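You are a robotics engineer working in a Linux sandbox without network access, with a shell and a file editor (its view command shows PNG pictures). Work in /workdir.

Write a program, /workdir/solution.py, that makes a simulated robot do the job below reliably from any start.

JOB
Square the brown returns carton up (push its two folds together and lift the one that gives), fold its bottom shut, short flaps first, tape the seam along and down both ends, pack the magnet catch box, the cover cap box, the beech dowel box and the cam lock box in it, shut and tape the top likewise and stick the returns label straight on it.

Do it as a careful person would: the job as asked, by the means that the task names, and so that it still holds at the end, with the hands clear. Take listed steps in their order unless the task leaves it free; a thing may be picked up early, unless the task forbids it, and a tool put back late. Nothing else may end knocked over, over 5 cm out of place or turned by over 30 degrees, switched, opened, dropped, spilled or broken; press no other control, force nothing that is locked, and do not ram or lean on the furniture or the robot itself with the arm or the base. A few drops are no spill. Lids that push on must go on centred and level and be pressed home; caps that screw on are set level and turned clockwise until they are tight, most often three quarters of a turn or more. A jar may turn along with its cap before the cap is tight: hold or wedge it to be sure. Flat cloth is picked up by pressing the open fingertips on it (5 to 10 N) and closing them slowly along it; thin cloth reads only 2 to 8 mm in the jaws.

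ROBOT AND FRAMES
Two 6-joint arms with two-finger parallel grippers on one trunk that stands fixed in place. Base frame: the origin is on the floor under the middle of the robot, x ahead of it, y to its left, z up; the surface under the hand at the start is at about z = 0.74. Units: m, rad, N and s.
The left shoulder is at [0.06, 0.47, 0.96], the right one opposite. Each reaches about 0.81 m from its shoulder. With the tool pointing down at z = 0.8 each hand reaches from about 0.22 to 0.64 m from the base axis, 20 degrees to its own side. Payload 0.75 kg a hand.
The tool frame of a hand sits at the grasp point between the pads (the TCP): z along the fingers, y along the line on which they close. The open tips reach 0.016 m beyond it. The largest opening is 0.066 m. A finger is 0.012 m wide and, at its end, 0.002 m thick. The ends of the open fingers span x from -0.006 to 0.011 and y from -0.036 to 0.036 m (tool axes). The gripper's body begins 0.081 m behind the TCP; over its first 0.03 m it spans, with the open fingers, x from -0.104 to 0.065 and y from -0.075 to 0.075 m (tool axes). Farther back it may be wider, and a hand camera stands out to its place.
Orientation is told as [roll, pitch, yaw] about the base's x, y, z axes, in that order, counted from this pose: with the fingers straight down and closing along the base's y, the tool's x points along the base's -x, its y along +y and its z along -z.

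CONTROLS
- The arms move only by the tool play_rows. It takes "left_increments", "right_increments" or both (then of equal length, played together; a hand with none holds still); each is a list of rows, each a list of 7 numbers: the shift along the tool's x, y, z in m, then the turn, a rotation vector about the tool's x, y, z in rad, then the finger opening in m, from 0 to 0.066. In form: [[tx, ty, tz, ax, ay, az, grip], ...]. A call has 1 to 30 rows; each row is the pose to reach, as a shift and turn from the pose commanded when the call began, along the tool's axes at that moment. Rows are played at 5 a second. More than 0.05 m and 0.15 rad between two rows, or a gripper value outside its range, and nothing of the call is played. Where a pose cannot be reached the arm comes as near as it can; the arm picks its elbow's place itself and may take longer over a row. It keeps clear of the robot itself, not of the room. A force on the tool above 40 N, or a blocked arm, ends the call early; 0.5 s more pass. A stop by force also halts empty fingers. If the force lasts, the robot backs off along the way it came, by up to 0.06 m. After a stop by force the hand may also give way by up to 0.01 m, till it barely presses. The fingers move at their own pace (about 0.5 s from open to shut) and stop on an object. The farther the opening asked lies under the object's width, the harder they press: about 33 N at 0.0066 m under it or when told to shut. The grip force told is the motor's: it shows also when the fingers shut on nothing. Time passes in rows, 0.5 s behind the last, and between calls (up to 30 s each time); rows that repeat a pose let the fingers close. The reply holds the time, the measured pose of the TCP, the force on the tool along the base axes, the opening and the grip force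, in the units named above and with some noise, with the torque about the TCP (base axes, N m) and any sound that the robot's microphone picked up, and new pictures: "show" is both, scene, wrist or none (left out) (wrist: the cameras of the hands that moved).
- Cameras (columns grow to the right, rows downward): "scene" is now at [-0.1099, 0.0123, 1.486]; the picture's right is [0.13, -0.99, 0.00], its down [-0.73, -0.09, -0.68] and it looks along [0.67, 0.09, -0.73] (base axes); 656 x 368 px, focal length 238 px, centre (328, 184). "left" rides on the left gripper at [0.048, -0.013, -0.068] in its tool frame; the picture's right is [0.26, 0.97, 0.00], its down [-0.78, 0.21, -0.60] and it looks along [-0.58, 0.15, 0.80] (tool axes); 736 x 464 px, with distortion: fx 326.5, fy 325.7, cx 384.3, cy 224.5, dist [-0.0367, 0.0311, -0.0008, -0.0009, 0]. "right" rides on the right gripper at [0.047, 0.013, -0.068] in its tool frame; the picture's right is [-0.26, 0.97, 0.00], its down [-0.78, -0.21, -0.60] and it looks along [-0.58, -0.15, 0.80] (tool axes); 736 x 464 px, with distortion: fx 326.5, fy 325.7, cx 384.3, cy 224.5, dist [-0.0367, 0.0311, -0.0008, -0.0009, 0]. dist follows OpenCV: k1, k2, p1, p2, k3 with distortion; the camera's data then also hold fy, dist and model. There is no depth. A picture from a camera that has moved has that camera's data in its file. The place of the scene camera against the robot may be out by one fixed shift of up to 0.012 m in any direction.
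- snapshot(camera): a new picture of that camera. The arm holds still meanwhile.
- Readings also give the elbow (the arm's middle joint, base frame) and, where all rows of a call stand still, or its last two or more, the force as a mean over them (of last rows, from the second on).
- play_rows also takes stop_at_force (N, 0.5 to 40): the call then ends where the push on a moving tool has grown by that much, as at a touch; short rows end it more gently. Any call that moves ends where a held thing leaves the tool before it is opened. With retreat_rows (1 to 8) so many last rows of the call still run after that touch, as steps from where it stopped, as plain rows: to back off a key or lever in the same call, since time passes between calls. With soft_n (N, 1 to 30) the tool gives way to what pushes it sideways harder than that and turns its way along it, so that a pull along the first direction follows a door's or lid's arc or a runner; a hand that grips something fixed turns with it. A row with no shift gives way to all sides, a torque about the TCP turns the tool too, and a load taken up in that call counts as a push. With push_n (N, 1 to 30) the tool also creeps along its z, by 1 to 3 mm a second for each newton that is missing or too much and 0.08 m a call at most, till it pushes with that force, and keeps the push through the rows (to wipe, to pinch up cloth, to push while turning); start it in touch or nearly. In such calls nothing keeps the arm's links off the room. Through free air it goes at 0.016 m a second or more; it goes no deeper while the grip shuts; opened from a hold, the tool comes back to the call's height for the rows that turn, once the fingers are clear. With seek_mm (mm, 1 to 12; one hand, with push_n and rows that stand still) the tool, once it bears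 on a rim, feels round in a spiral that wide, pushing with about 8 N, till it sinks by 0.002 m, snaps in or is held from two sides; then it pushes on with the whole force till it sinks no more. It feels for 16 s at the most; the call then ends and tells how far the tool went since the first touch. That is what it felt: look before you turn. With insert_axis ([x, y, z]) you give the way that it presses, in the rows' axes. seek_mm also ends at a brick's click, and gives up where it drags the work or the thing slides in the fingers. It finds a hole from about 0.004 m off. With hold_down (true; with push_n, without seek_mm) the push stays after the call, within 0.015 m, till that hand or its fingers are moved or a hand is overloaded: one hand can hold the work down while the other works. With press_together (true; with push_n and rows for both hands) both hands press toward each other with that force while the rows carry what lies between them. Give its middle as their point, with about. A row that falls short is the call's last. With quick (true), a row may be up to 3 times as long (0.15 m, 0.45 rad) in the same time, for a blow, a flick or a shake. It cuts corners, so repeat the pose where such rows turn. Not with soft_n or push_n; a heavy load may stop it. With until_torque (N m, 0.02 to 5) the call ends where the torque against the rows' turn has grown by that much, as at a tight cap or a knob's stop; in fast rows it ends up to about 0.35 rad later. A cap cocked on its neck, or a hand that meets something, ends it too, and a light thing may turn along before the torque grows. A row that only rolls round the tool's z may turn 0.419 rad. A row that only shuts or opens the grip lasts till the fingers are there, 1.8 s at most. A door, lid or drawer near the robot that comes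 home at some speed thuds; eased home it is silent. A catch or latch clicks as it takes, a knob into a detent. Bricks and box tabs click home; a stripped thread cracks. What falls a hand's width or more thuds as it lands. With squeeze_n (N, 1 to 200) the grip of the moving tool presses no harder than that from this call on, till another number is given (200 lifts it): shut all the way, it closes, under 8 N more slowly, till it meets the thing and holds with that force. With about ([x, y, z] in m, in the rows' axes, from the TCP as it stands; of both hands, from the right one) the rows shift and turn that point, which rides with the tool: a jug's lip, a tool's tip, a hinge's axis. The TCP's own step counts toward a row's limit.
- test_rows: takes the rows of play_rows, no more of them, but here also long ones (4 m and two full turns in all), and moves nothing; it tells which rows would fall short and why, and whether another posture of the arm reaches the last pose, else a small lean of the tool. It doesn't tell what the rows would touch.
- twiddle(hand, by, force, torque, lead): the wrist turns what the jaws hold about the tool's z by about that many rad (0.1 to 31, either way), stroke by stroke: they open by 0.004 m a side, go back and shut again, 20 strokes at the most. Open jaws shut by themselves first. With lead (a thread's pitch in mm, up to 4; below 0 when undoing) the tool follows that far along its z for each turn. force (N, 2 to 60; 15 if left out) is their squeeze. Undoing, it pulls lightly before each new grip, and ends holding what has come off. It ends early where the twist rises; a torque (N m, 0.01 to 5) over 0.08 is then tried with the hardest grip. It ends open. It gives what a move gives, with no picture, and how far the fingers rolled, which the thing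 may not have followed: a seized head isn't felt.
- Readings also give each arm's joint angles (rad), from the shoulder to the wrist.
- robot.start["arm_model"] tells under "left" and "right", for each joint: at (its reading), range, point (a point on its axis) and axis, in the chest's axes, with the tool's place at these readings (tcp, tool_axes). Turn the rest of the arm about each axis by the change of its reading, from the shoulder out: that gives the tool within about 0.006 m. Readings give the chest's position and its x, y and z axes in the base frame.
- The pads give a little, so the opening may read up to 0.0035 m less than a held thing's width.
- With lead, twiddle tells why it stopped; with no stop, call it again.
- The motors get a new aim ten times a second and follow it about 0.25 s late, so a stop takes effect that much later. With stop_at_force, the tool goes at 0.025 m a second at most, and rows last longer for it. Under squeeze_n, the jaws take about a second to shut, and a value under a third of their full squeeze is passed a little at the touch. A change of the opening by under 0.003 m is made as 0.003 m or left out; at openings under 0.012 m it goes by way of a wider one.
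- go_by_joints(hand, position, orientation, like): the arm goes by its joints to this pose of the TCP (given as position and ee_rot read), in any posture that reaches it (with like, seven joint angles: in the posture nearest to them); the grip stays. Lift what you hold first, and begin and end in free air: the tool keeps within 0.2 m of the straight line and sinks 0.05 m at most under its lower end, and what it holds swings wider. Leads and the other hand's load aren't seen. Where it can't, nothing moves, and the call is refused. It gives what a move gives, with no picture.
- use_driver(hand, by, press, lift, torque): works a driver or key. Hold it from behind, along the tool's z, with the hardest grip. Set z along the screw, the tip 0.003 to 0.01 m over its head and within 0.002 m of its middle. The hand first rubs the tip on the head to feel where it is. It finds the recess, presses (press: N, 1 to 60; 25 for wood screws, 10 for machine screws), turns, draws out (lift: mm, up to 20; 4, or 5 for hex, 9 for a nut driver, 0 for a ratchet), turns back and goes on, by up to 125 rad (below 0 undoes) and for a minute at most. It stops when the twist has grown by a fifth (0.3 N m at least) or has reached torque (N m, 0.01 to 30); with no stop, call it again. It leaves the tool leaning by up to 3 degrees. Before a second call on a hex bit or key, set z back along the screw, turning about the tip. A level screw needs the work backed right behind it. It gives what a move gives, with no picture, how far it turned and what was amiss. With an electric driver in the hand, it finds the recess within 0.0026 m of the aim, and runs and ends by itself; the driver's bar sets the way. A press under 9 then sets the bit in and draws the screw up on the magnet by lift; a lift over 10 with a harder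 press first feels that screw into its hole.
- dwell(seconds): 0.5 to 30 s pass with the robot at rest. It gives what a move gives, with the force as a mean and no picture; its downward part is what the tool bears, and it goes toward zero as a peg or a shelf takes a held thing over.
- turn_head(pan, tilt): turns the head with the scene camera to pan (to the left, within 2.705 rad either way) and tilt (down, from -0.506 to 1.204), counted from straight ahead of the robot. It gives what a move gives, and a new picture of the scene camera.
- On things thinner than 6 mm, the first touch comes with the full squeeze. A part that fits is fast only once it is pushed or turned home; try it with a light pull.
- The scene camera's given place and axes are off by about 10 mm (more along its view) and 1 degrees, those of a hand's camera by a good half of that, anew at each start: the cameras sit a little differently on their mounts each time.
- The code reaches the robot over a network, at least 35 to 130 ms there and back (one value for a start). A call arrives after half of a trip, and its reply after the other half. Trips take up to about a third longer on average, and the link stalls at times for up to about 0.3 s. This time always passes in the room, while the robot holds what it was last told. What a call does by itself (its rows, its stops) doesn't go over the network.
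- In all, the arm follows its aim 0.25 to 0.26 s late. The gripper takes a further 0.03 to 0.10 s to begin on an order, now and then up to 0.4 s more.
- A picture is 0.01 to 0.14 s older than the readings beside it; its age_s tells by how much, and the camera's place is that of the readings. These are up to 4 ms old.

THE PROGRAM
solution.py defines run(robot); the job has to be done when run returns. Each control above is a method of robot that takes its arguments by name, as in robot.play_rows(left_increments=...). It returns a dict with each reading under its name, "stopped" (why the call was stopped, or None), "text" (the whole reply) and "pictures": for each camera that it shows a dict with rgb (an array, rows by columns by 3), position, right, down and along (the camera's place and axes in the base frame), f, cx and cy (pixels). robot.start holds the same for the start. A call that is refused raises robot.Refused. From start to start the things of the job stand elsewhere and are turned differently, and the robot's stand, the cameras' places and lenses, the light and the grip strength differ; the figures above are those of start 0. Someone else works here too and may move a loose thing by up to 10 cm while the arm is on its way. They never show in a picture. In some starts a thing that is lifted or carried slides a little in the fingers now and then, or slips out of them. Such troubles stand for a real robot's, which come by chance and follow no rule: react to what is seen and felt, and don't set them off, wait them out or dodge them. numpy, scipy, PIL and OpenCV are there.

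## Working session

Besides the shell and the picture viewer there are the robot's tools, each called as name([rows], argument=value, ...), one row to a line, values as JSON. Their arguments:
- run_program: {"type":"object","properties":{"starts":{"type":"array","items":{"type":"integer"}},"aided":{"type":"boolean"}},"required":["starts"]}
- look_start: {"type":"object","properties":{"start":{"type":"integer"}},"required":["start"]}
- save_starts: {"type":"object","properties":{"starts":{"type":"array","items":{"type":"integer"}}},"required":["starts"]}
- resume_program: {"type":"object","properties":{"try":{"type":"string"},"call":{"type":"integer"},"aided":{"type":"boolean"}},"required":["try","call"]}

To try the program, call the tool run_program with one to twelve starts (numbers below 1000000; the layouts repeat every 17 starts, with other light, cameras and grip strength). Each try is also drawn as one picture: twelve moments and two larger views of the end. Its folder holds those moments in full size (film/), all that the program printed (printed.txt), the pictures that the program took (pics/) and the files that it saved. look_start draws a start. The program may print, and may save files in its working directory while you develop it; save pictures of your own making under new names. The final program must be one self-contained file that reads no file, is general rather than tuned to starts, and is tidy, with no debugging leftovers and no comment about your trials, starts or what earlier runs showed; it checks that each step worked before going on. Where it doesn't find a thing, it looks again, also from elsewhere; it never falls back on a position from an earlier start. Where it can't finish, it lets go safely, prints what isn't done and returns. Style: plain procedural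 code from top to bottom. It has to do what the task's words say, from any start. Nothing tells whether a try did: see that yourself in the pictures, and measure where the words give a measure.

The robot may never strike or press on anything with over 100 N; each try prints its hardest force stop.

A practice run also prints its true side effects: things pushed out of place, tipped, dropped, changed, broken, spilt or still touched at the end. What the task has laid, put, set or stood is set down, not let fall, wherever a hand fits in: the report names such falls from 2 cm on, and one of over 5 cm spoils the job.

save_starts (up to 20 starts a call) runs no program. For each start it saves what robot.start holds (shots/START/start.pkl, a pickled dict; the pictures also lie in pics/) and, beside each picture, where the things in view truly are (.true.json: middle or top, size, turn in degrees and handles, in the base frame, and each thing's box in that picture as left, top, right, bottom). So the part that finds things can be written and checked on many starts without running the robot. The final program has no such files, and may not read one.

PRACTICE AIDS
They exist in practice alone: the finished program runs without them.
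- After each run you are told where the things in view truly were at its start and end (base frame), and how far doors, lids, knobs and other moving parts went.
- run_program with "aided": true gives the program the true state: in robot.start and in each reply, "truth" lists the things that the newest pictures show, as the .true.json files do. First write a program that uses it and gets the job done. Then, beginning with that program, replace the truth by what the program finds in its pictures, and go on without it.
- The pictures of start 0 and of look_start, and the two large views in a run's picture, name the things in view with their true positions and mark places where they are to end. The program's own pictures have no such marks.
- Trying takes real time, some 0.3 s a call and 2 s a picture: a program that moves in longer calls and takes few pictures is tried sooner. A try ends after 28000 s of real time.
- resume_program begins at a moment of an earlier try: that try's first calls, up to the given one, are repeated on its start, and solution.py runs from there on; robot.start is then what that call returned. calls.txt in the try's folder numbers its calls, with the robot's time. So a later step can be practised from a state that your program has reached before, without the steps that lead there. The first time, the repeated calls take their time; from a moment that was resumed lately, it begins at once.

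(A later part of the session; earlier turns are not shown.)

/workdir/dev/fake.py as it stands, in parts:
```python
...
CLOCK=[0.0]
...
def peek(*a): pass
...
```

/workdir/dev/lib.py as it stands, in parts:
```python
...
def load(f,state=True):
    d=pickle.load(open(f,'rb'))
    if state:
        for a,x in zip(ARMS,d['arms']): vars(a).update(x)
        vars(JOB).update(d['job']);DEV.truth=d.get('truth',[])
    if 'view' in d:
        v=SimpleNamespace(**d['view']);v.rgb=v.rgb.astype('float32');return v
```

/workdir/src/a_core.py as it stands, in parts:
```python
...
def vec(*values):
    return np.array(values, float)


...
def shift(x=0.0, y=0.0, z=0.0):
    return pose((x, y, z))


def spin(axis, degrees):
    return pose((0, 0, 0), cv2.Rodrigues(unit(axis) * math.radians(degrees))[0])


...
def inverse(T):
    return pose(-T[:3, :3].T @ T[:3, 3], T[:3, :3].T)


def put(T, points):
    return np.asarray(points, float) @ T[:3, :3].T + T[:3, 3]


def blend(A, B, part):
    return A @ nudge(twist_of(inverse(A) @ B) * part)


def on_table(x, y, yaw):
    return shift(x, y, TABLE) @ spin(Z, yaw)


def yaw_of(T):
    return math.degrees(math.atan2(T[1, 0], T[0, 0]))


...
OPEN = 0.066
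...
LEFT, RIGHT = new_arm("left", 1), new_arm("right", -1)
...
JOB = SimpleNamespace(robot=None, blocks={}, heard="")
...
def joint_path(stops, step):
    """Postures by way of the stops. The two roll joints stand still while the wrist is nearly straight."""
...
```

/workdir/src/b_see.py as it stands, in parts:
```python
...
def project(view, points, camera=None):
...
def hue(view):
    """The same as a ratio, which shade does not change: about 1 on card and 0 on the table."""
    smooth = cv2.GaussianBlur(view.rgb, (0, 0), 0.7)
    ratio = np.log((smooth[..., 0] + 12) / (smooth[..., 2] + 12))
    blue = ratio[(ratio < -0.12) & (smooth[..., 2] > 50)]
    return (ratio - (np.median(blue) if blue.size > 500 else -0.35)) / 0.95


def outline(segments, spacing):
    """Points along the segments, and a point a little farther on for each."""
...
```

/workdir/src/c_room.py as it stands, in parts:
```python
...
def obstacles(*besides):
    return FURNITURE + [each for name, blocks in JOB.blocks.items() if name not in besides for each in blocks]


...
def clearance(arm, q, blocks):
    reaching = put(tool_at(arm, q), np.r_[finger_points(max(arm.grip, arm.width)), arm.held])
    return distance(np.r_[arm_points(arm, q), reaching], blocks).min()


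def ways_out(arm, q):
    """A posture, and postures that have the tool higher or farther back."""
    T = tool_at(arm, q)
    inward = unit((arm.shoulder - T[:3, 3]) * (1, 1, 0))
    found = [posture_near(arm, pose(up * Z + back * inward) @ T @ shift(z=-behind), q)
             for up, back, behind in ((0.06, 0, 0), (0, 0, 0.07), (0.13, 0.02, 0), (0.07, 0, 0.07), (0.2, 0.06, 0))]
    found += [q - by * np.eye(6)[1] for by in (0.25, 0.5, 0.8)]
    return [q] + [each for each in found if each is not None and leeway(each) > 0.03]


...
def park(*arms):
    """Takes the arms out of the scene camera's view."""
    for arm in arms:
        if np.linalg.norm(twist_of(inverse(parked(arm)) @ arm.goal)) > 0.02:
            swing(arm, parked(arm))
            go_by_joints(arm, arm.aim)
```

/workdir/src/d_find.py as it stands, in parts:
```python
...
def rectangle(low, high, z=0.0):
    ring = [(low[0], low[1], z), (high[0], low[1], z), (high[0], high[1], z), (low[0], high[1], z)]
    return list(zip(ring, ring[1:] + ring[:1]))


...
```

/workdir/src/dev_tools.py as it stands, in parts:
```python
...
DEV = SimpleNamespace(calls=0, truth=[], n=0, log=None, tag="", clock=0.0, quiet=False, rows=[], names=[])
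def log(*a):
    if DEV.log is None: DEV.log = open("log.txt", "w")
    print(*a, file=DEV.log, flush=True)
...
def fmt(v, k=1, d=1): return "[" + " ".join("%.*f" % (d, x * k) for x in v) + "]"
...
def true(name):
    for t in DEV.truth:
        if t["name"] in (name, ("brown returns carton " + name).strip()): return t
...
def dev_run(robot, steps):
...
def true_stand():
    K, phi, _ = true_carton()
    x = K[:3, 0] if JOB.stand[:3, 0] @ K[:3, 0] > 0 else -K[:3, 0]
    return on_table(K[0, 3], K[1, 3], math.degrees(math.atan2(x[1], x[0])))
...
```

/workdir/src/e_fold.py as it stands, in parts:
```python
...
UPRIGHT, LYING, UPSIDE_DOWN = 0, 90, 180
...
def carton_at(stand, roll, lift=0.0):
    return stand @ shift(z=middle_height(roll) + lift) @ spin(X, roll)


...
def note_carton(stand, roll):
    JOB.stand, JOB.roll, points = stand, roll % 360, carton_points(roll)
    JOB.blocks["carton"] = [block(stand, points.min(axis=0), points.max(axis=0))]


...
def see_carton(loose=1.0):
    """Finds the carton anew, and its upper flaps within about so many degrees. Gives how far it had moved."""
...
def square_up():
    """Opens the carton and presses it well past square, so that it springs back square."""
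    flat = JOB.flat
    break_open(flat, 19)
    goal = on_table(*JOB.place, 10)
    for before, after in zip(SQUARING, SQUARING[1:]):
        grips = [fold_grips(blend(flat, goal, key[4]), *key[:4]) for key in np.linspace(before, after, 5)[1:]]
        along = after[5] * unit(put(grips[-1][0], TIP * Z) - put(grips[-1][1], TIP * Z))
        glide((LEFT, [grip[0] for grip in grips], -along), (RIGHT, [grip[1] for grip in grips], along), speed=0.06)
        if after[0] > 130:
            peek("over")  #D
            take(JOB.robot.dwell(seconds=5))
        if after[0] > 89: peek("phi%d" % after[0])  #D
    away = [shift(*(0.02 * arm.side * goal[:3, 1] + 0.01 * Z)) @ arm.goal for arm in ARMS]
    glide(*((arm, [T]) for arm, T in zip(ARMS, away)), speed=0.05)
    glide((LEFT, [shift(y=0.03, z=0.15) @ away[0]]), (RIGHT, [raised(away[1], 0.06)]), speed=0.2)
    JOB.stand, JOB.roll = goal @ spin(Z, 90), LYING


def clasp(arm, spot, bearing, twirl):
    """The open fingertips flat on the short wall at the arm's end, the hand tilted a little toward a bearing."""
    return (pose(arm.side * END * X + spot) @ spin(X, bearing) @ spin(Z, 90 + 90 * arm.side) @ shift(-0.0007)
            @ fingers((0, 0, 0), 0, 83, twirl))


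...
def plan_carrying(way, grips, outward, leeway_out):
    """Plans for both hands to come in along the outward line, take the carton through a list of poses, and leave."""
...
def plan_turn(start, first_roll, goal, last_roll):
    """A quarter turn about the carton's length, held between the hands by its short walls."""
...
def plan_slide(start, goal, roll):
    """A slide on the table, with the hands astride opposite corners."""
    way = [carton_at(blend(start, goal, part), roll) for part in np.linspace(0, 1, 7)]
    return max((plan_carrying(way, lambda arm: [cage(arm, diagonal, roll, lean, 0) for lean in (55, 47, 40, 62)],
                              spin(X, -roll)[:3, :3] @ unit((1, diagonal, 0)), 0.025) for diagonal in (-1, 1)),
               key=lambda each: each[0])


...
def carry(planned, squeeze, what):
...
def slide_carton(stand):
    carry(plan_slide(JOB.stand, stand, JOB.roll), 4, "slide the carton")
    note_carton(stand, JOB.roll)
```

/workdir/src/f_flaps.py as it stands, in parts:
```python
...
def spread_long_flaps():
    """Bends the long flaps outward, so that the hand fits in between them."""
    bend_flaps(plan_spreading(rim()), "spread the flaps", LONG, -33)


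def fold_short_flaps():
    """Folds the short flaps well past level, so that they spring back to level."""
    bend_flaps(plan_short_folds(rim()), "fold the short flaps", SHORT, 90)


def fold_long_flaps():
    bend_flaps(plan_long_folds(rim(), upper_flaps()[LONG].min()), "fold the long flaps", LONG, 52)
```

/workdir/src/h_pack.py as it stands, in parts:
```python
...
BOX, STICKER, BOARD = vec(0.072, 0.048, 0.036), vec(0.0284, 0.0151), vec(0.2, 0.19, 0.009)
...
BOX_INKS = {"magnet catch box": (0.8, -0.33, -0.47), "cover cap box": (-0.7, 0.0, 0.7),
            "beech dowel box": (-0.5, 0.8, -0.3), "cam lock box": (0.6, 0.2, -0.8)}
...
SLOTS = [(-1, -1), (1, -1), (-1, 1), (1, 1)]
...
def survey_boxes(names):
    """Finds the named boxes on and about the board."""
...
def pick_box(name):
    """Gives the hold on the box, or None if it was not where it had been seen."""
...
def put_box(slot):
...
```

```bash
cd /workdir; cat src/dev_tools.py dev/build.py dev/lib.py dev/fake.py dev/w3.py dev/t12.py dev/lay.py; cat dev/lg
```

```text
# ---------------------------------------------------------------- development only
import pickle, time, base64, zlib, traceback
DEV = SimpleNamespace(calls=0, truth=[], n=0, log=None, tag="", clock=0.0, quiet=False, rows=[], names=[])
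def log(*a):
    if DEV.log is None: DEV.log = open("log.txt", "w")
    print(*a, file=DEV.log, flush=True)
class Counted:
    def __init__(s, robot): s._r = robot
    def __getattr__(s, name):
        a = getattr(s._r, name)
        if name in ("start", "Refused"): return a
        def call(**kw):
            r = a(**kw)
            DEV.calls += 1
            if isinstance(r, dict):
                if r.get("truth") and name == "snapshot": DEV.truth = r["truth"]
                DEV.clock = r.get("clock", DEV.clock)
            return r
        return call
def fmt(v, k=1, d=1): return "[" + " ".join("%.*f" % (d, x * k) for x in v) + "]"
def trace(arms, reply):
    extra = [l for l in reply["text"].split("\n") if l and "joints allow" not in l and not l.startswith(("left_", "right_", "clock", "chest", "head", "stops so", "truth", "pictures"))]
    for arm in arms:
        e = twist_of(pose(-arm.goal[:3, 3]) @ arm.pose @ inverse(pose((0, 0, 0), arm.goal[:3, :3])))
        log("    %d %s p%s e%s r%s f%s w%.1f q%s" % (DEV.calls, arm.name[0], fmt(put(arm.pose, TIP * Z), 1, 3), fmt(e[:3], 1000), fmt(np.degrees(e[3:])), fmt(arm.force, 1, 0), arm.width * 1000, fmt(arm.q, 1, 1)))
        c = postures_as_read(arm, arm.sent) if postures(arm, pose(arm.error[6:9]) @ arm.sent) else arm.q
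        DEV.rows.append((DEV.calls, arm.name, arm.q, arm.aim, c, arm.force, arm.torque, arm.drag.copy(), arm.push.copy(), arm.load))
    if extra or reply["stopped"]: log("    !!", reply["stopped"], "|".join(extra)[:300])
def angles(tr):
    K, phi, flaps = true_carton()
    where = "" if K is None else "K%s x%s z%s" % (fmt(K[:3, 3], 1, 3), fmt(K[:3, 0], 1, 2), fmt(K[:3, 2], 1, 2))
    return "%s phi=%.1f " % (where, phi) + " ".join("%s=%.0f" % kv for kv in sorted(flaps.items()) if abs(kv[1]) > 1.5)
def keep(view, name):
    DEV.n += 1
    file = "v%03d%s_%s" % (DEV.n, name[0], DEV.tag)
    with open(file + ".pkl", "wb") as f:
        v = dict(vars(view)); v["rgb"] = view.rgb.astype(np.uint8)
        pickle.dump({"view": v, "pic": v, "truth": DEV.truth, "arms": [dict(vars(a)) for a in ARMS], "job": {k: x for k, x in vars(JOB).items() if k != "robot"}}, f)
    log(" ", file, "t=%.0f" % DEV.clock, angles(DEV.truth) if name == "scene" else "")
def peek(tag, arm=None):
    old, DEV.tag = DEV.tag, tag
    v = look(arm); DEV.tag = old
    return v
def true(name):
    for t in DEV.truth:
        if t["name"] in (name, ("brown returns carton " + name).strip()): return t
def true_carton():
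    """Tube frame (x to the left wall, y to the back wall, z to the top), wall angle, flap angles."""
    w = true("left wall") or true("right wall")
    phi = w["now"] if w else (180 - true("back wall")["now"] if true("back wall") else 90)
    s = vec(-math.cos(math.radians(phi)), math.sin(math.radians(phi)), 0); n = vec(s[1], -s[0], 0)
    mid = {"front": (-0.075 * s, -Y, 0.0505), "back": (0.075 * s, Y, 0.0505), "left": (0.105 * X, n, 0.047), "right": (-0.105 * X, -n, 0.047)}
    A, B, flaps = [], [], {}
    for k, (c, out, h) in mid.items():
        t = true("" if k == "front" else k + " wall")
        if t and "centre" in t: A.append(c + 0.002 * out); B.append(t["centre"])
        for e, sg in (("top", 1), ("bottom", -1)):
            t = true("%s %s flap" % (k, e))
            if t:
                p = c + 0.002 * out + sg * h * Z; f = math.radians(t["now"]); flaps[k[0] + e[0]] = t["now"]
                A += [p, p + 0.038 * (sg * math.cos(f) * Z - math.sin(f) * out)]; B += [t["pivot"], t["centre"]]
    if len(A) < 4: return None, phi, flaps
    A, B = np.array(A), np.array(B, float)
    u, _, vt = np.linalg.svd((B - B.mean(0)).T @ (A - A.mean(0))); R = u @ np.diag([1, 1, np.linalg.det(u @ vt)]) @ vt
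    return pose(B.mean(0) - R @ A.mean(0), R), phi, flaps
def true_flat():
    K, phi, _ = true_carton()
    c = put(K, 0.075 * vec(math.cos(math.radians(phi)), -math.sin(math.radians(phi)), 0))
    return on_table(c[0], c[1], yaw_of(K) - 90)
def checkpoint(name):
    DEV.tag = name
    log("==", name, "call", DEV.calls, "t=%.0f" % DEV.clock, "real %.0f" % (time.time() - DEV.t0))
    with open("ck_%s.pkl" % name, "wb") as f:
        pickle.dump({"name": name, "truth": DEV.truth, "calls": DEV.calls, "arms": [dict(vars(a)) for a in ARMS], "job": {k: v for k, v in vars(JOB).items() if k != "robot"}}, f)
def dev_run(robot, steps):
    DEV.t0 = time.time()
    robot = Counted(robot)
    names = [s.__name__ for s in steps]
    if RESUME:
        ck = pickle.loads(zlib.decompress(base64.b64decode(RESUME)))
        for a, d in zip(ARMS, ck["arms"]): vars(a).update(d)
        vars(JOB).update(ck["job"]); JOB.robot = robot; DEV.calls = ck["calls"]; DEV.truth = ck.get("truth", [])
        steps = steps[names.index(FIRST or ck["name"]):]
    else:
        begin(robot)
    try:
        for s in steps:
            checkpoint(s.__name__)
            s()
            if s.__name__ == LAST: break
        checkpoint("end")
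    except Exception:
        tb = traceback.format_exc().strip().split("\n"); log("FAILED", tb[-1], [l.split(", ", 1)[1] for l in tb if l.startswith("  File")][-6:]); print("FAILED", tb[-1])
    with open("rows.pkl", "wb") as f: pickle.dump(DEV.rows, f)
def spy(arm, eye, target, low=0.79):
    best = None
    for h in range(0, 360, 15):
        T = aiming(arm, np.array(eye, float), target, h) @ np.eye(4)
        for roll in range(0, 360, 15):
            T = aiming(arm, np.array(eye, float), target, h); room, q = best_posture(arm, [T])
            z = min(put(T, p)[2] for p in ((0, 0.04, 0.016), (0, -0.04, 0.016), (0, 0.075, -0.09), (0, -0.075, -0.09), (-0.104, 0, -0.12), (0, 0, -0.2)))
            if z > low and room > 0.05 and (best is None or min(room, 0.3) + z > best[0]): best = (min(room, 0.3) + z, T, q)
            break
    if best is None: raise Trouble("no spy pose")
    swing(arm, best[1], best[2])
def true_stand():
    K, phi, _ = true_carton()
    x = K[:3, 0] if JOB.stand[:3, 0] @ K[:3, 0] > 0 else -K[:3, 0]
    return on_table(K[0, 3], K[1, 3], math.degrees(math.atan2(x[1], x[0])))
def true_things():
    JOB.blocks = getattr(JOB, "blocks", {})
    for t in DEV.truth:
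        key = {"label feeder": "feeder", "returns board": "board", "red tape gun": "gun"}.get(t["name"], t["name"] if t["name"].endswith(" box") else None)
        if key: s = t["size"]; JOB.blocks[key] = [block(on_table(*t["centre"][:2], t["yaw"]), (-s[0] / 2, -s[1] / 2, 0), (s[0] / 2, s[1] / 2, t["foot_top_z"][1] - TABLE))]
def compare_carton(stand, skew, flaps, share):
    K, phi, fl = true_carton()
    text = "    carton (%.3f %.3f %.1f) skew %.1f flaps %s share %.2f" % (*stand[:2, 3], yaw_of(stand), skew, fmt(flaps[int(JOB.roll == 180)], 1, 0), share)
    if K is not None: text += " ERR %s %.1f skew %.1f" % (fmt((stand - K)[:2, 3], 1000), wrap(yaw_of(stand) - yaw_of(K), 180), phi - 90)
    log(text)
def gun_true():
    t = true("red tape gun")
    return pose(t["centre"]) @ spin(Z, t["yaw"]) @ shift(0.0343 + 0.1074, 0.008 - 0.0624)
"""build.py exp.py [-r ck.pkl] [-f first] [-l last]: dev build;  build.py --final: the clean program"""
import argparse,glob,pickle,base64,zlib,re
a=argparse.ArgumentParser();a.add_argument('exp',nargs='?');a.add_argument('-r');a.add_argument('-f');a.add_argument('-l');a.add_argument('--final',action='store_true');a.add_argument('-o',default='/workdir/solution.py')
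a=a.parse_args()
parts=[f for f in sorted(glob.glob('/workdir/src/?_*.py'))]
s=''.join(open(f).read() for f in parts)
if a.final:
    s=''.join(l for l in s.splitlines(True) if not l.rstrip().endswith('#D'))
    s=re.sub(r'\n{4,}','\n\n\n',s).rstrip()+'\n'
else:
    ck=''
    if a.r:
        b=open(a.r,'rb').read();ck=base64.b64encode(zlib.compress(b)).decode();print('resume',a.r.split('/')[-2],'call',pickle.loads(b)['calls'])
    s+=open('/workdir/src/dev_tools.py').read()+'RESUME, FIRST, LAST = %r, %r, %r\n'%(ck,a.f,a.l)
    s+=open(a.exp).read() if a.exp else 'def run(robot): dev_run(robot, [s for s, _ in STEPS])\n'
compile(s,'solution.py','exec');open(a.o,'w').write(s)
"""exec this to get the program's functions offline"""
import glob,pickle,sys
exec(''.join(open(f).read() for f in sorted(glob.glob('/workdir/src/?_*.py')))+open('/workdir/src/dev_tools.py').read())
DEV.log=sys.stdout
def load(f,state=True):
    d=pickle.load(open(f,'rb'))
    if state:
        for a,x in zip(ARMS,d['arms']): vars(a).update(x)
        vars(JOB).update(d['job']);DEV.truth=d.get('truth',[])
    if 'view' in d:
        v=SimpleNamespace(**d['view']);v.rgb=v.rgb.astype('float32');return v
"""A kinematic stand-in for the robot: arms go where they are aimed. Reports the least clearances."""
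import time
CLOCK=[0.0]
def fake_send(arms,tracks,**o):
    CLOCK[0]+=0.2*len(tracks[0])+0.6
    for a,t in zip(arms,tracks): a.sent=t[-1]; a.q=a.aim; a.pose=tool_at(a,a.q); a.width=a.grip
send=fake_send
def go_by_joints(arm,q): pass
def peek(*a): pass
def take(r): pass
JOB.robot=SimpleNamespace(dwell=lambda **k:None)
def see_carton(loose=1): note_carton(JOB.stand,JOB.roll); return 0.0
def see_gun_in_hand(): pass
def fix():
    JOB.skew, JOB.flaps, JOB.blocks, JOB.boxes = -1.9, np.array([[0, 0, 0, 0], [90, 90, 90, 90.]]), {}, {}
    park(LEFT, RIGHT); see_carton(3); true_things(); JOB.gun = gun_true(); t = true("returns board"); JOB.board = on_table(*t["centre"][:2], t["yaw"]); L = vec(*true("returns label")["centre"]); B = [(t["name"], t["centre"]) for t in DEV.truth if t["name"].endswith(" box")]
    for target, tag in ((put(JOB.gun, (-0.14, 0.05, 0)), "gun"), (L, "label")):
        DEV.tag = tag; look_at(RIGHT, target, 0.36); look_at(RIGHT, target, 0.22, 1)
    park(RIGHT); survey_boxes(list(BOX_INKS)); log(B)
def slide():
    slide_carton(on_table(0.37, -0.015, 133)); park(LEFT, RIGHT); see_carton(3)
def pack():
    for name, slot in zip(BOX_INKS, SLOTS):
        pick_box(name); put_box(slot); peek("s"); S = true_stand()
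        log([(t["name"][:3], fmt(put(inverse(S), t["centre"]), 1000), t["tilt"]) for t in DEV.truth if t["name"].endswith(" box") and abs(t["centre"][1]) < 0.12])
    peek("in", LEFT); park(LEFT); see_carton(8)
def run(robot): dev_run(robot, [calibrate, fix, slide, spread_long_flaps, pack, fold_short_flaps, fold_long_flaps])
exec(open('dev/lib.py').read())
load('runs/060_start3/ck_slide.pkl'); exec(open('dev/fake.py').read()); note_carton(JOB.stand,0)
t=time.time()
slide_carton(on_table(0.37, -0.015, 133)); park(LEFT,RIGHT); spread_long_flaps(); fold_short_flaps(); fold_long_flaps(); print(time.time()-t,CLOCK)
import json,glob,pickle,numpy as np,cv2
from PIL import Image
def T(s):
    out={}
    for f in glob.glob(f'/workdir/shots/{s}/pics/*.true.json'):
        for t in json.load(open(f))['things']: out[t['name']]=t
    return out
def carton(t):
    w=t['brown returns carton left wall'];ax=-np.array(w['axis']);yaw=np.degrees(np.arctan2(ax[1],ax[0]))
    c=np.array(w['centre'][:2])-0.03*np.array([-ax[1],ax[0]])
    return c,yaw
if __name__=='__main__':
  ims=[]
  for s in range(17):
    t=T(s);im=np.full((190,360,3),255,'uint8')
    px=lambda p:(int(180-p[1]*280),int(190-(p[0]-0.1)*280))
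    def rect(c,yaw,x0,x1,y0,y1,col):
        a=np.radians(yaw);R=np.array([[np.cos(a),-np.sin(a)],[np.sin(a),np.cos(a)]])
        cv2.polylines(im,[np.array([px(c[:2]+R@np.array(p)) for p in ((x0,y0),(x1,y0),(x1,y1),(x0,y1))])],True,col,1)
    c,yaw=carton(t);rect(c,yaw,-.1265,.1265,-.255,.105,(160,90,20));rect(c,yaw,-.05,.05,-.105,.105,(160,90,20))
    row=[s,c.round(3),round(yaw)]
    for n,v in t.items():
        if n.startswith('brown') or 'size' not in v:continue
        z=v['size'];rect(np.array(v['centre']),v['yaw'],-z[0]/2,z[0]/2,-z[1]/2,z[1]/2,(0,0,200))
        if n in('returns board','returns label','red tape gun'):row+=[n.split()[-1],v['centre'][:2],round(v['yaw'])]
    cv2.line(im,px((.195,1)),px((.195,-1)),(0,0,0));cv2.line(im,px((.1,0)),px((.8,0)),(200,200,200));cv2.putText(im,str(s),(2,14),0,.5,(0,0,0));im[0]=0;im[:,0]=0
    ims.append(im);print(*row)
  ims+=[ims[0]*0]*3
  Image.fromarray(np.vstack([np.hstack(ims[i:i+4]) for i in range(0,20,4)])).save('dev/v.png')
#!/bin/bash
# lg run [from-step] [width]
sed -n "/^== ${2:-.}/,\$p" /workdir/runs/$1*/log.txt | cut -c1-${3:-150}
```

```bash
cd /workdir; python3 dev/lay.py; ls shots | head -30; ls shots/3 shots/3/pics
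```

```text
0 [ 0.39 -0.04] 2 label [0.514, -0.385] -90 board [0.392, 0.272] -33
1 [0.459 0.054] 8 label [0.517, -0.276] -77 board [0.393, 0.341] -98
2 [ 0.43  -0.004] 2 label [0.551, -0.317] -78 board [0.416, 0.253] -71
3 [0.41  0.005] 0 label [0.514, -0.335] -90 board [0.381, 0.289] 159
4 [ 0.455 -0.047] -1 label [0.532, -0.366] -99 board [0.455, 0.219] 26
5 [ 0.365 -0.015] 27 label [0.501, -0.325] -75 board [0.355, 0.354] 179
6 [ 0.405 -0.039] 28 label [0.611, -0.362] -82 board [0.54, 0.229] -87
7 [0.41  0.055] 0 label [0.514, -0.285] -90 board [0.508, 0.292] -83
8 [ 0.401 -0.129] -6 label [0.527, -0.41] -103 board [0.369, 0.17] -44
9 [ 0.469 -0.05 ] -16 label [0.606, -0.375] -96 board [0.424, 0.214] 90
10 [0.464 0.055] 13 label [0.476, -0.316] -104 board [0.4, 0.329] -13
11 [ 0.397 -0.028] -2 label [0.497, -0.375] -77 board [0.354, 0.226] 71
12 [0.435 0.002] -7 label [0.484, -0.359] -89 board [0.384, 0.299] 118
13 [ 0.429 -0.068] 6 label [0.573, -0.428] -80 board [0.423, 0.198] -180
14 [ 0.44  -0.074] -19 label [0.558, -0.411] -84 board [0.487, 0.184] -4
15 [0.41  0.105] 0 label [0.514, -0.235] -90 board [0.404, 0.391] 164
16 [ 0.422 -0.034] 1 label [0.56, -0.361] -80 board [0.422, 0.272] -174
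0
1
10
11
12
13
14
15
16
2
3
4
5
6
7
8
9
shots/3:
pics
start.pkl

shots/3/pics:
000_left.json
000_left.png
000_left.true.json
000_right.json
000_right.png
000_right.true.json
000_scene.json
000_scene.png
000_scene.true.json
```

View /workdir/start0/pics/000_scene.png

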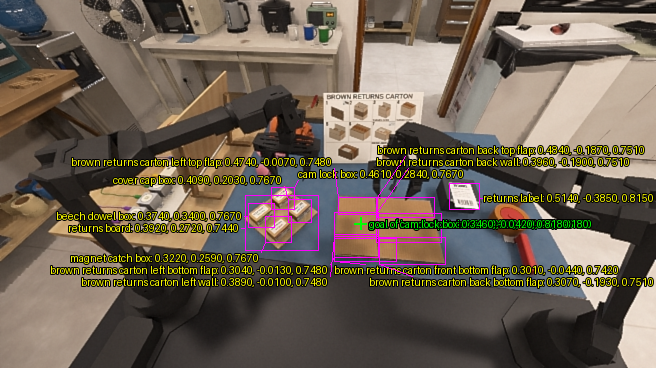

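```bash
cd /workdir; cat > dev/t13.py <<'E'
exec(open('dev/lib.py').read())
load('runs/060_start3/ck_slide.pkl'); exec(open('dev/fake.py').read()); note_carton(JOB.stand,0)
import time
t=time.time()
sc,plans,st=plan_slide(JOB.stand,on_table(0.37,-0.015,133),0); print(sc,time.time()-t, st)
arm=RIGHT; goal=st[1]; arm.grip=OPEN
bl=obstacles()
for q in ways_out(arm,goal):
    p=joint_path([q,goal],0.1)
    print(q.round(2), [round(clearance(arm,x,bl),3) for x in p])
t=time.time()
for _ in range(100): clearance(arm,goal,bl)
print((time.time()-t)/100)
for x,y,h in ((0.37,-0.08,90),(0.39,-0.08,90),(0.37,-0.08,100),(0.385,-0.06,100),(0.385,-0.06,110),(0.40,-0.06,100)):
    S=on_table(x,y,h)
    print(x,y,h,'slide %.2f'%plan_slide(S,on_table(0.37,-0.015,133),0)[0], 'turns',[round(plan_turn(S,a,S,a+90)[0],2) for a in (90,180,270)])
E
python3 dev/t13.py
```

```text
0.06681646194369072 0.09254050254821777 [array([ 0.61944841,  1.17095506,  0.5326464 ,  0.69628076,  1.5440972 ,
       -1.77333633]), array([ 0.9382789 ,  0.11701763,  2.56542495,  0.4804462 , -0.26573076,
       -0.30291693])]
[ 0.94  0.12  2.57  0.48 -0.27 -0.3 ] [np.float64(0.014), np.float64(0.014), np.float64(0.018)]
[ 0.94 -0.11  2.52  2.   -0.14 -1.84] [np.float64(0.009), np.float64(-0.001), np.float64(-0.004), np.float64(-0.004), np.float64(-0.005), np.float64(-0.007), np.float64(-0.008), np.float64(-0.01), np.float64(-0.011), np.float64(-0.01), np.float64(-0.009), np.float64(-0.008), np.float64(-0.005), np.float64(-0.003), np.float64(0.001), np.float64(0.004), np.float64(0.009), np.float64(0.014), np.float64(0.018)]
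[ 0.98 -0.23  2.67  1.7  -0.15 -1.5 ] [np.float64(0.04), np.float64(0.033), np.float64(0.028), np.float64(0.023), np.float64(0.018), np.float64(0.014), np.float64(0.011), np.float64(0.01), np.float64(0.009), np.float64(0.008), np.float64(0.008), np.float64(0.009), np.float64(0.01), np.float64(0.012), np.float64(0.014), np.float64(0.018)]
[ 0.94 -0.37  2.46 -0.3   0.36  0.45] [np.float64(0.045), np.float64(0.039), np.float64(0.033), np.float64(0.027), np.float64(0.021), np.float64(0.016), np.float64(0.003), np.float64(-0.0), np.float64(-0.002), np.float64(-0.004), np.float64(-0.004), np.float64(-0.004), np.float64(-0.002), np.float64(0.002), np.float64(0.007), np.float64(0.011), np.float64(0.014), np.float64(0.018)]
[ 0.98 -0.44  2.54 -0.36  0.37  0.53] [np.float64(0.056), np.float64(0.049), np.float64(0.043), np.float64(0.039), np.float64(0.035), np.float64(0.033), np.float64(0.02), np.float64(0.009), np.float64(0.003), np.float64(-0.0), np.float64(-0.002), np.float64(-0.003), np.float64(0.002), np.float64(0.006), np.float64(0.011), np.float64(0.014), np.float64(0.018)]
[ 0.96 -0.62  2.38 -0.18  0.69  0.31] [np.float64(0.116), np.float64(0.095), np.float64(0.074), np.float64(0.055), np.float64(0.038), np.float64(0.023), np.float64(0.008), np.float64(-0.006), np.float64(-0.008), np.float64(-0.006), np.float64(-0.004), np.float64(0.0), np.float64(0.005), np.float64(0.01), np.float64(0.014), np.float64(0.018)]
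[ 0.94 -0.13  2.57  0.48 -0.27 -0.3 ] [np.float64(0.003), np.float64(0.002), np.float64(0.008), np.float64(0.014), np.float64(0.018)]
[ 0.94 -0.38  2.57  0.48 -0.27 -0.3 ] [np.float64(0.089), np.float64(0.057), np.float64(0.025), np.float64(0.003), np.float64(0.002), np.float64(0.008), np.float64(0.014), np.float64(0.018)]
[ 0.94 -0.68  2.57  0.48 -0.27 -0.3 ] [np.float64(0.176), np.float64(0.151), np.float64(0.128), np.float64(0.102), np.float64(0.068), np.float64(0.033), np.float64(0.002), np.float64(0.001), np.float64(0.007), np.float64(0.014), np.float64(0.018)]
0.0005590605735778808
0.37 -0.08 90 slide 0.17 turns [np.float64(0.83), np.float64(0.87), np.float64(0.17)]
0.39 -0.08 90 slide -inf turns [np.float64(0.74), np.float64(0.87), np.float64(0.15)]
0.37 -0.08 100 slide 0.88 turns [np.float64(0.67), np.float64(0.78), np.float64(0.04)]
0.385 -0.06 100 slide 0.86 turns [np.float64(0.16), np.float64(0.61), np.float64(-0.5)]
0.385 -0.06 110 slide 1.00 turns [np.float64(0.16), np.float64(-0.43), np.float64(-0.46)]
0.4 -0.06 100 slide 0.80 turns [np.float64(0.16), np.float64(0.32), np.float64(-0.7)]
```

```bash
cd /workdir; cat > dev/t13.py <<'E'
exec(open('dev/lib.py').read())
load('runs/060_start3/ck_slide.pkl'); JOB.blocks={}
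import time,sys
W=on_table(0.37,-0.015,133)
def row(f,h):
    print(' h',h)
    for x in (0.34,0.36,0.38,0.40):
        print('  %.2f'%x,' '.join('%5.2f'%max(-1,f(on_table(x,y,h))) for y in (-0.14,-0.11,-0.08,-0.05,-0.02,0.01,0.04)))
for name,f in (('270-360',lambda S:plan_turn(S,270,S,360)[0]),('90-0',lambda S:plan_turn(S,90,S,0)[0]),('slide0',lambda S:plan_slide(S,W,0)[0])):
    print(name)
    for h in (85,93,100): row(f,h)
E
time python3 dev/t13.py
```

```text
270-360
 h 85
  0.34  0.55  0.55  0.55  0.55  0.55  0.55  0.55
  0.36  0.76  0.74  0.74  0.77  0.85  0.96  0.91
  0.38  0.76  0.81  0.83  0.88  0.97  0.92  0.96
  0.40  0.64  0.77  0.88  0.97  1.00  0.98  0.88
 h 93
  0.34  0.72  0.71  0.71  0.70  0.69  0.69  0.65
  0.36  0.82  0.85  0.89  0.94  0.96  0.85  0.77
  0.38  0.82  0.87  0.93  0.87  0.96  0.96  0.87
  0.40  0.81  0.89  0.96  0.92  0.96  0.96  0.95
 h 100
  0.34  0.36  0.36  0.36  0.36  0.36  0.36  0.36
  0.36  0.36  0.36  0.36  0.36  0.36  0.36  0.36
  0.38  0.61  0.61  0.60  0.59  0.58  0.58  0.57
  0.40  0.55  0.69  0.78  0.87  0.96  0.90  0.79
90-0
 h 85
  0.34  0.16  0.17  0.18  0.18  0.19  0.20  0.21
  0.36  0.64  0.77  0.88  0.89  0.92  0.91  0.79
  0.38  0.51  0.65  0.76  0.86  0.92  0.79  0.67
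  0.40  0.36  0.51  0.63  0.74  0.82  0.83  0.76
 h 93
  0.34  0.43  0.43  0.42  0.42  0.42  0.41  0.41
  0.36  0.55  0.54  0.65  0.86  0.87  0.94  0.95
  0.38  0.55  0.52  0.63  0.74  0.86  0.96  0.85
  0.40  0.58  0.60  0.62  0.73  0.86  0.92  0.84
 h 100
  0.34 -0.24 -0.25 -0.26 -0.27 -0.28 -0.29 -0.30
  0.36  0.11  0.10  0.10  0.09  0.08  0.08  0.07
  0.38  0.75  0.78  0.83  0.88  0.84  0.77  0.69
  0.40  0.83  0.83  0.81  0.77  0.71  0.63  0.54
slide0
 h 85
  0.34 -1.00 -1.00  0.19  0.33  0.20 -0.12 -0.13
  0.36 -1.00 -1.00 -1.00  0.23  0.17 -0.11 -0.12
  0.38 -1.00 -1.00 -1.00 -1.00 -0.08 -0.09 -0.10
  0.40 -1.00 -1.00 -1.00 -1.00 -1.00  0.12  0.43
 h 93
  0.34  0.07  0.57  0.51  0.36  0.23 -0.09 -0.10
  0.36 -1.00  0.28  0.48  0.32  0.16 -0.06 -0.07
  0.38 -1.00 -0.48  0.32  0.47  0.48  0.49  0.50
  0.40 -1.00 -1.00 -0.27  0.31  0.61  0.73  0.74
 h 100
  0.34  0.60  0.60  0.59  0.41  0.25  0.12 -0.04
  0.36  0.44  0.75  0.50  0.51  0.53  0.54  0.55
  0.38  0.13  0.51  0.88  0.98  0.85  0.86  0.88
  0.40 -1.00  0.20  0.64  0.88  0.93  0.89  1.00
real	0m18.655s
user	0m18.821s
sys	0m0.036s
```

```bash
cd /workdir; python3 - <<'E'
import re
s=open('src/c_room.py').read()
s=s.replace("""    found += [q - by * np.eye(6)[1] for by in (0.25, 0.5, 0.8)]
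""","""    found += [q + np.r_[change, 0, 0, 0] for change in ((0, -0.25, 0), (0, -0.5, 0), (0, -0.8, 0), (0, -0.55, 0.25),
                                                        (0.25, -0.45, 0), (-0.25, -0.45, 0), (0, -0.3, -0.4))]
""")
open('src/c_room.py','w').write(s)
s=open('src/e_fold.py').read()
s=s.replace("""    JOB.stand, JOB.roll = goal @ spin(Z, 90), LYING
""","""    JOB.skew, JOB.flaps = -1.5, np.zeros((2, 4))
    note_carton(goal @ spin(Z, 90), LYING)
""")
open('src/e_fold.py','w').write(s)
E
cat > dev/w3.py <<'E'
def swivel():
    goal = on_table(0.38, -0.07, 100)
    way = [carton_at(JOB.stand, 0)] + [carton_at(blend(JOB.stand, goal, p), 0, 0.012) for p in (0, 0.5, 1)] + [carton_at(goal, 0, 0.003)]
    note_carton(JOB.stand, 0)
    carry(plan_carrying(way, lambda arm: [clasp(arm, vec(0, 0, 0.03), o, t) for o in (0, 30, -30, 45, -45) for t in (0, 180, 90, -90)], X, 0.022), 8, "swivel")
    note_carton(goal, 0); park(LEFT, RIGHT); see_carton(3)
def slide():
    slide_carton(on_table(0.37, -0.015, 133)); park(LEFT, RIGHT); see_carton(3)
def pack():
    for name, slot in zip(BOX_INKS, SLOTS):
        pick_box(name); put_box(slot); peek("s"); S = true_stand()
        log([(t["name"][:3], fmt(put(inverse(S), t["centre"]), 1000), t["tilt"]) for t in DEV.truth if t["name"].endswith(" box") and abs(t["centre"][1]) < 0.12])
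    peek("in", LEFT); park(LEFT); see_carton(8)
def run(robot): dev_run(robot, [calibrate, swivel, slide, spread_long_flaps, pack, fold_short_flaps, fold_long_flaps])
E
cat > dev/t12.py <<'E'
exec(open('dev/lib.py').read())
load('runs/060_start3/ck_slide.pkl'); exec(open('dev/fake.py').read()); exec(open('dev/w3.py').read())
t=time.time()
swivel(); slide(); spread_long_flaps(); fold_short_flaps(); fold_long_flaps(); print(time.time()-t,CLOCK)
E
python3 dev/t12.py 2>&1 | tail -30
```

```text
   places swivel 0.08
    route 2 0.0 [0.251 0.019]
    route 2 0.0 [0.242 0.005]
    route 2 -0.0 [0.02  0.249]
    route 2 0.0 [0.007 0.247]
   places slide the carton 0.96
    route 2 0.0 [0.247 0.018]
    route 2 0.0 [0.018 0.249]
   places spread the flaps 1.0
   places fold the short flaps 1.0
   places fold the long flaps 1.0
1.922884464263916 [126.99999999999999]
```

```bash
cd /workdir; python3 dev/build.py dev/w3.py -r runs/060_start3/ck_slide.pkl -f swivel
```

```text
resume 060_start3 call 371
```

resume_program(try="060_start3", call=371, aided=true)

```text
start 3: the program ran to its end; ended at 656 s after 49 calls; force stops 0; side effects: none; picture: runs/061_start3/film.png
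truly, at the start (base frame, m): brown returns carton middle [0.41, 0.005, 0.742], turned -90.0 degrees; magnet catch box middle [0.447, 0.315, 0.767], turned 159.0 degrees; brown returns carton inside top [0.365, 0.005, 0.818], turned -90.0 degrees; cover cap box middle [0.35, 0.353, 0.767], turned 159.0 degrees; beech dowel box middle [0.412, 0.225, 0.767], turned 159.0 degrees; cam lock box middle [0.315, 0.263, 0.767], turned 159.0 degrees; returns label middle [0.514, -0.335, 0.815], turned -90.0 degrees; returns board middle [0.381, 0.289, 0.744], turned 159.0 degrees; brown returns carton back bottom flap middle [0.321, -0.145, 0.751], turned to 0.0 degrees (shut 90.0, open 0.0); brown returns carton front bottom flap middle [0.321, 0.005, 0.742], turned to 0.0 degrees (shut 90.0, open 0.0); brown returns carton back wall middle [0.41, -0.145, 0.751], turned to 178.0 degrees (shut 90.0, open 0.0); brown returns carton left bottom flap middle [0.325, 0.035, 0.748], turned to 0.0 degrees (shut 90.0, open 0.0); brown returns carton left wall middle [0.41, 0.035, 0.748], turned to 2.0 degrees (shut 90.0, open 0.0); brown returns carton back top flap middle [0.499, -0.145, 0.751], turned to 0.0 degrees (shut 90.0, open 0.0); brown returns carton front top flap middle [0.499, 0.005, 0.742], turned to 0.0 degrees (shut 90.0, open 0.0); brown returns carton left top flap middle [0.495, 0.035, 0.748], turned to 0.0 degrees (shut 90.0, open 0.0)
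truly, at the end (base frame, m): brown returns carton middle [0.429, 0.039, 0.792], turned -49.0 degrees; magnet catch box middle [0.447, 0.315, 0.767], turned 159.0 degrees; brown returns carton inside top [0.371, -0.012, 0.748], turned -49.0 degrees; cover cap box middle [0.35, 0.353, 0.767], turned 159.0 degrees; beech dowel box middle [0.412, 0.225, 0.767], turned 159.0 degrees; cam lock box middle [0.315, 0.263, 0.767], turned 159.0 degrees; returns label middle [0.514, -0.335, 0.815], turned -90.0 degrees; brown returns carton front top flap middle [0.446, 0.054, 0.874], turned to -36.9 degrees (shut 90.0, open 0.0); brown returns carton front bottom flap middle [0.4, 0.014, 0.742], turned to 90.3 degrees (shut 90.0, open 0.0); brown returns carton back wall middle [0.316, -0.066, 0.792], turned to 91.8 degrees (shut 90.0, open 0.0); brown returns carton back bottom flap middle [0.345, -0.041, 0.742], turned to 90.3 degrees (shut 90.0, open 0.0); brown returns carton right bottom flap middle [0.417, -0.066, 0.746], turned to 91.2 degrees (shut 90.0, open 0.0); brown returns carton left bottom flap middle [0.328, 0.039, 0.746], turned to 90.3 degrees (shut 90.0, open 0.0); brown returns carton right top flap middle [0.443, -0.094, 0.877], turned to 0.0 degrees (shut 90.0, open 0.0); brown returns carton right wall middle [0.443, -0.094, 0.792], turned to 88.2 degrees (shut 90.0, open 0.0); brown returns carton left top flap middle [0.302, 0.067, 0.877], turned to 0.0 degrees (shut 90.0, open 0.0)
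truly, parts that move: brown returns carton back bottom flap turns from 90 (shut) to 0 (open) degrees: 0 at the start, 0 to 90.3 on the way, 90.3 at the end; brown returns carton front bottom flap turns from 90 (shut) to 0 (open) degrees: 0 at the start, 0 to 90.3 on the way, 90.3 at the end; brown returns carton back wall turns from 90 (shut) to 0 (open) degrees: 178 at the start, 91.8 to 178 on the way, 91.8 at the end; brown returns carton left bottom flap turns from 90 (shut) to 0 (open) degrees: 0 at the start, 0 to 90.8 on the way, 90.3 at the end; brown returns carton left wall turns from 90 (shut) to 0 (open) degrees: 2 at the start, 2 to 88.2 on the way, 88.2 at the end; brown returns carton back top flap turns from 90 (shut) to 0 (open) degrees: 0 at the start, -68.5 to 0.3 on the way, -37.8 at the end; brown returns carton front top flap turns from 90 (shut) to 0 (open) degrees: 0 at the start, -67 to 1 on the way, -36.9 at the end; brown returns carton left top flap turns from 90 (shut) to 0 (open) degrees: 0 at the start, 0 to 0 on the way, 0 at the end
FAILED ValueError: matmul: Input operand 1 does not have enough dimensions (has 0, gufunc core with signature (n?,k),(k,m?)->(n?,m?) requires 1)
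```

```bash
cd /workdir; dev/lg 061 swivel 200 | grep -v "^    [0-9]* [lr] p" | tail -50
```

```text
== swivel call 371 t=0 real 0
   places swivel 0.08
    route 2 0.0 [0.251 0.019]
    route 2 0.0 [0.242 0.005]
  v001s_clasp t=570 K[0.371 -0.080 0.793] x[0.03 1.00 0.01] z[0.00 -0.01 1.00] phi=88.2 fb=90 lb=91 rb=92
  v002s_moved t=573 K[0.381 -0.070 0.798] x[-0.16 0.99 0.02] z[-0.01 -0.03 1.00] phi=88.2 fb=90 lb=91 rb=92
    route 2 -0.0 [0.019 0.249]
    route 2 0.0 [0.007 0.247]
  v003s_swivel t=589 K[0.381 -0.071 0.792] x[-0.16 0.99 -0.00] z[0.00 0.00 1.00] phi=88.2 rb=92
    carton (0.381 -0.070 99.4) skew -2.0 flaps [-1 0 -3 -0] share 0.87 ERR [0.8 1.8] 0.1 skew -1.8
== slide call 387 t=589 real 41
   places slide the carton 0.91
    route 2 0.0 [0.245 0.016]
  v004s_clasp t=599 K[0.384 -0.070 0.792] x[-0.17 0.99 -0.00] z[0.00 0.00 1.00] phi=88.2 fb=90 lb=91 rb=92
  v005s_moved t=603 K[0.373 -0.015 0.796] x[-0.68 0.73 0.01] z[-0.01 -0.02 1.00] phi=88.2 fb=90 rb=92
    route 2 0.0 [0.017 0.249]
  v006s_slide t=616 K[0.373 -0.015 0.792] x[-0.69 0.72 0.00] z[0.00 0.00 1.00] phi=90.0 
    carton (0.373 -0.013 133.3) skew -2.1 flaps [-0 -0 -3 1] share 0.89 ERR [-0.1 2.1] -0.3 skew 0.0
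== spread_long_flaps call 402 t=616 real 70
   places spread the flaps 1.0
  v007s_bent t=628 K[0.371 -0.015 0.792] x[-0.64 0.77 -0.00] z[0.00 0.00 1.00] phi=88.2 bb=90 bt=-65 fb=90 ft=-64
  v008s_spread_long_flaps t=645 K[0.372 -0.014 0.792] x[-0.66 0.75 0.00] z[0.00 -0.00 1.00] phi=90.0 bt=-38
    carton (0.373 -0.011 130.9) skew -1.7 flaps [-40 -39 -2 0] share 0.96 ERR [0.9 2.8] -0.7 skew 0.0
== pack call 413 t=645 real 97
   choose left the magnet catch box 1.0 0
  v009l_pack t=649 
    box [12.2 0.9 -20.8 0.2 1.5 28.7] 0.38
  v010s_pack t=649 K[0.373 -0.013 0.792] x[-0.66 0.75 -0.00] z[-0.00 0.00 1.00] phi=88.2 bb=90 fb=90 ft=-37 lb=90
    carton (0.373 -0.011 130.9) skew -1.7 flaps [-40 -39 -2 0] share 0.96 ERR [0.7 2.7] -0.3 skew -1.8
   packing 0.82
    route 2 0.0 [0.044 0.025]
  v011l_pack t=656 
    box [-0.0 0.0 -0.0 0.0 0.0 0.0] 0.00
FAILED ValueError: matmul: Input operand 1 does not have enough dimensions (has 0, gufunc core with signature (n?,k),(k,m?)->(n?,m?) requires 1) ['line 1663, in dev_run', 'line 1708, in pack', 'line 1
```

```bash
cd /workdir; cat > dev/t14.py <<'E'
exec(open('dev/lib.py').read())
from PIL import Image
v=load('runs/061_start3/v009l_pack.pkl')
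b=JOB.boxes['magnet catch box']; print(b[:3,3],yaw_of(b), true('magnet catch box')['centre'],true('magnet catch box')['yaw'])
im=v.rgb.astype('uint8').copy()
for p in project(v,put(b@shift(z=BOX[2]),outline(rectangle(-STICKER,STICKER),0.003)[0])): cv2.circle(im,tuple(int(x) for x in p),1,(255,0,0),-1)
h=np.clip(hue(v)*200,0,255).astype('uint8')
Image.fromarray(np.hstack([im,np.dstack([h]*3)])[:, :]).resize((1104,348)).save('dev/v.png')
E
python3 dev/t14.py
```

```text
[0.36645701 0.34575255 0.74011922] 68.41096854440201 [0.447, 0.315, 0.767] 159.0
```

```bash
cd /workdir; dev/lg 060 fix 200 | grep -v "^    [0-9]* [lr] p" | head -40; cat >> dev/t14.py <<'E'
for n,b in JOB.boxes.items(): print(n,b[:3,3].round(3),round(yaw_of(b)))
load('runs/060_start3/ck_slide.pkl')
for n,b in JOB.boxes.items(): print(n,b[:3,3].round(3),round(yaw_of(b)))
E
python3 dev/t14.py
```

```text
== fix call 349 t=0 real 0
  v001s_fix t=516 K[0.370 -0.081 0.792] x[0.01 1.00 0.00] z[0.00 -0.00 1.00] phi=88.1 rb=92
    carton (0.370 -0.081 89.4) skew -1.5 flaps [-1 0 -1 -1] share 0.85 ERR [0.6 -0.1] -0.2 skew -1.9
   choose right look at a thing 1.0 2
  v002r_gun t=519 
   choose right look at a thing 1.0 0
  v003r_gun t=520 
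   choose right look at a thing 1.0 3
  v004r_label t=526 
   choose right look at a thing 1.0 0
  v005r_label t=532 
   choose left look at a thing 1.0 2
  v006l_label t=538 
    box [-1.1 0.1 2.8 -0.0 0.0 48.8] 1.00
    box [0.5 -0.9 2.5 0.2 0.1 46.5] 0.98
    box [-0.9 -0.1 2.9 -0.0 -0.0 48.5] 1.00
    box [3.1 -0.2 -8.9 -0.0 0.5 42.1] 0.55
    ink [-0.56 0.80 -0.22] [0.410 0.226 0.752]
    ink [0.82 -0.34 -0.47] [0.445 0.316 0.752]
    ink [0.61 0.17 -0.78] [0.312 0.263 0.752]
    ink [0.74 -0.08 -0.67] [0.366 0.346 0.740]
   choose left look at a thing 1.0 1
  v007l_label t=544 
    box [1.2 -0.3 2.6 -0.0 0.0 49.4] 1.00
    box [-0.1 -0.3 3.0 0.2 0.0 49.8] 0.93
    box [-1.4 0.3 2.9 -0.0 -0.0 50.8] 1.00
    box [1.6 -0.5 -7.2 -0.0 0.4 39.2] 0.59
    box [2.6 -0.5 -7.2 0.0 0.4 -42.0] 0.57
    ink [-0.55 0.81 -0.21] [0.410 0.226 0.752]
    ink [0.82 -0.34 -0.46] [0.445 0.317 0.752]
    ink [0.58 0.21 -0.79] [0.312 0.264 0.752]
    ink [0.73 -0.06 -0.68] [0.366 0.346 0.742]
    ink [0.68 0.04 -0.73] [0.326 0.361 0.742]
   choose left look at a thing 1.0 1
  v008l_label t=554 
    box [-0.1 0.6 2.5 -0.2 0.0 -54.2] 1.00
    box [-1.1 0.4 3.2 0.0 0.0 -58.3] 0.96
    box [-1.4 0.5 2.6 0.0 0.0 49.3] 1.00
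    box [0.0 0.6 3.8 -0.2 0.0 49.9] 1.00
    ink [-0.54 0.81 -0.21] [0.409 0.226 0.752]
[0.36645701 0.34575255 0.74011922] 68.41096854440201 [0.447, 0.315, 0.767] 159.0
cam lock box [0.312 0.263 0.752] -21
beech dowel box [0.41  0.226 0.752] -21
magnet catch box [0.366 0.346 0.74 ] 68
cover cap box [0.346 0.354 0.752] -21
cam lock box [0.312 0.263 0.752] -21
beech dowel box [0.41  0.226 0.752] -21
magnet catch box [0.366 0.346 0.74 ] 68
cover cap box [0.346 0.354 0.752] -21
```

View /workdir/dev/v.png

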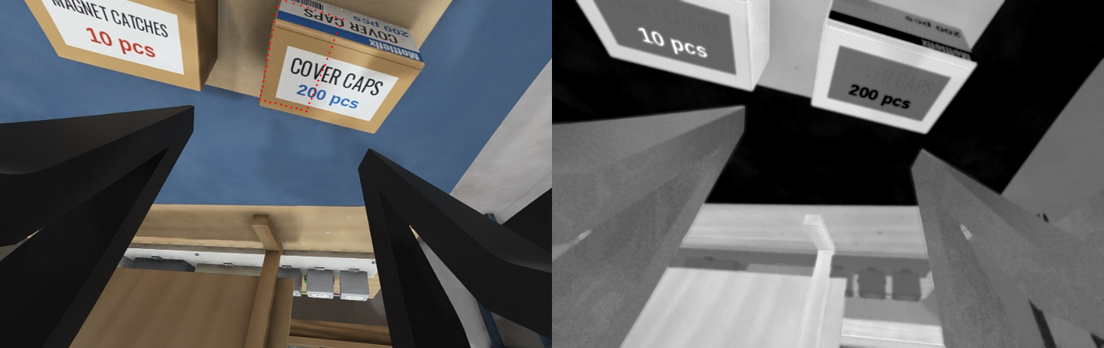

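```bash
cd /workdir; python3 - <<'E'
s=open('dev/w3.py').read()
s=s.replace("def pack():\n","def pack():\n    survey_boxes(list(BOX_INKS))\n")
open('dev/w3.py','w').write(s)
E
python3 dev/build.py dev/w3.py -r runs/061_start3/ck_pack.pkl
```

```text
resume 061_start3 call 413
```

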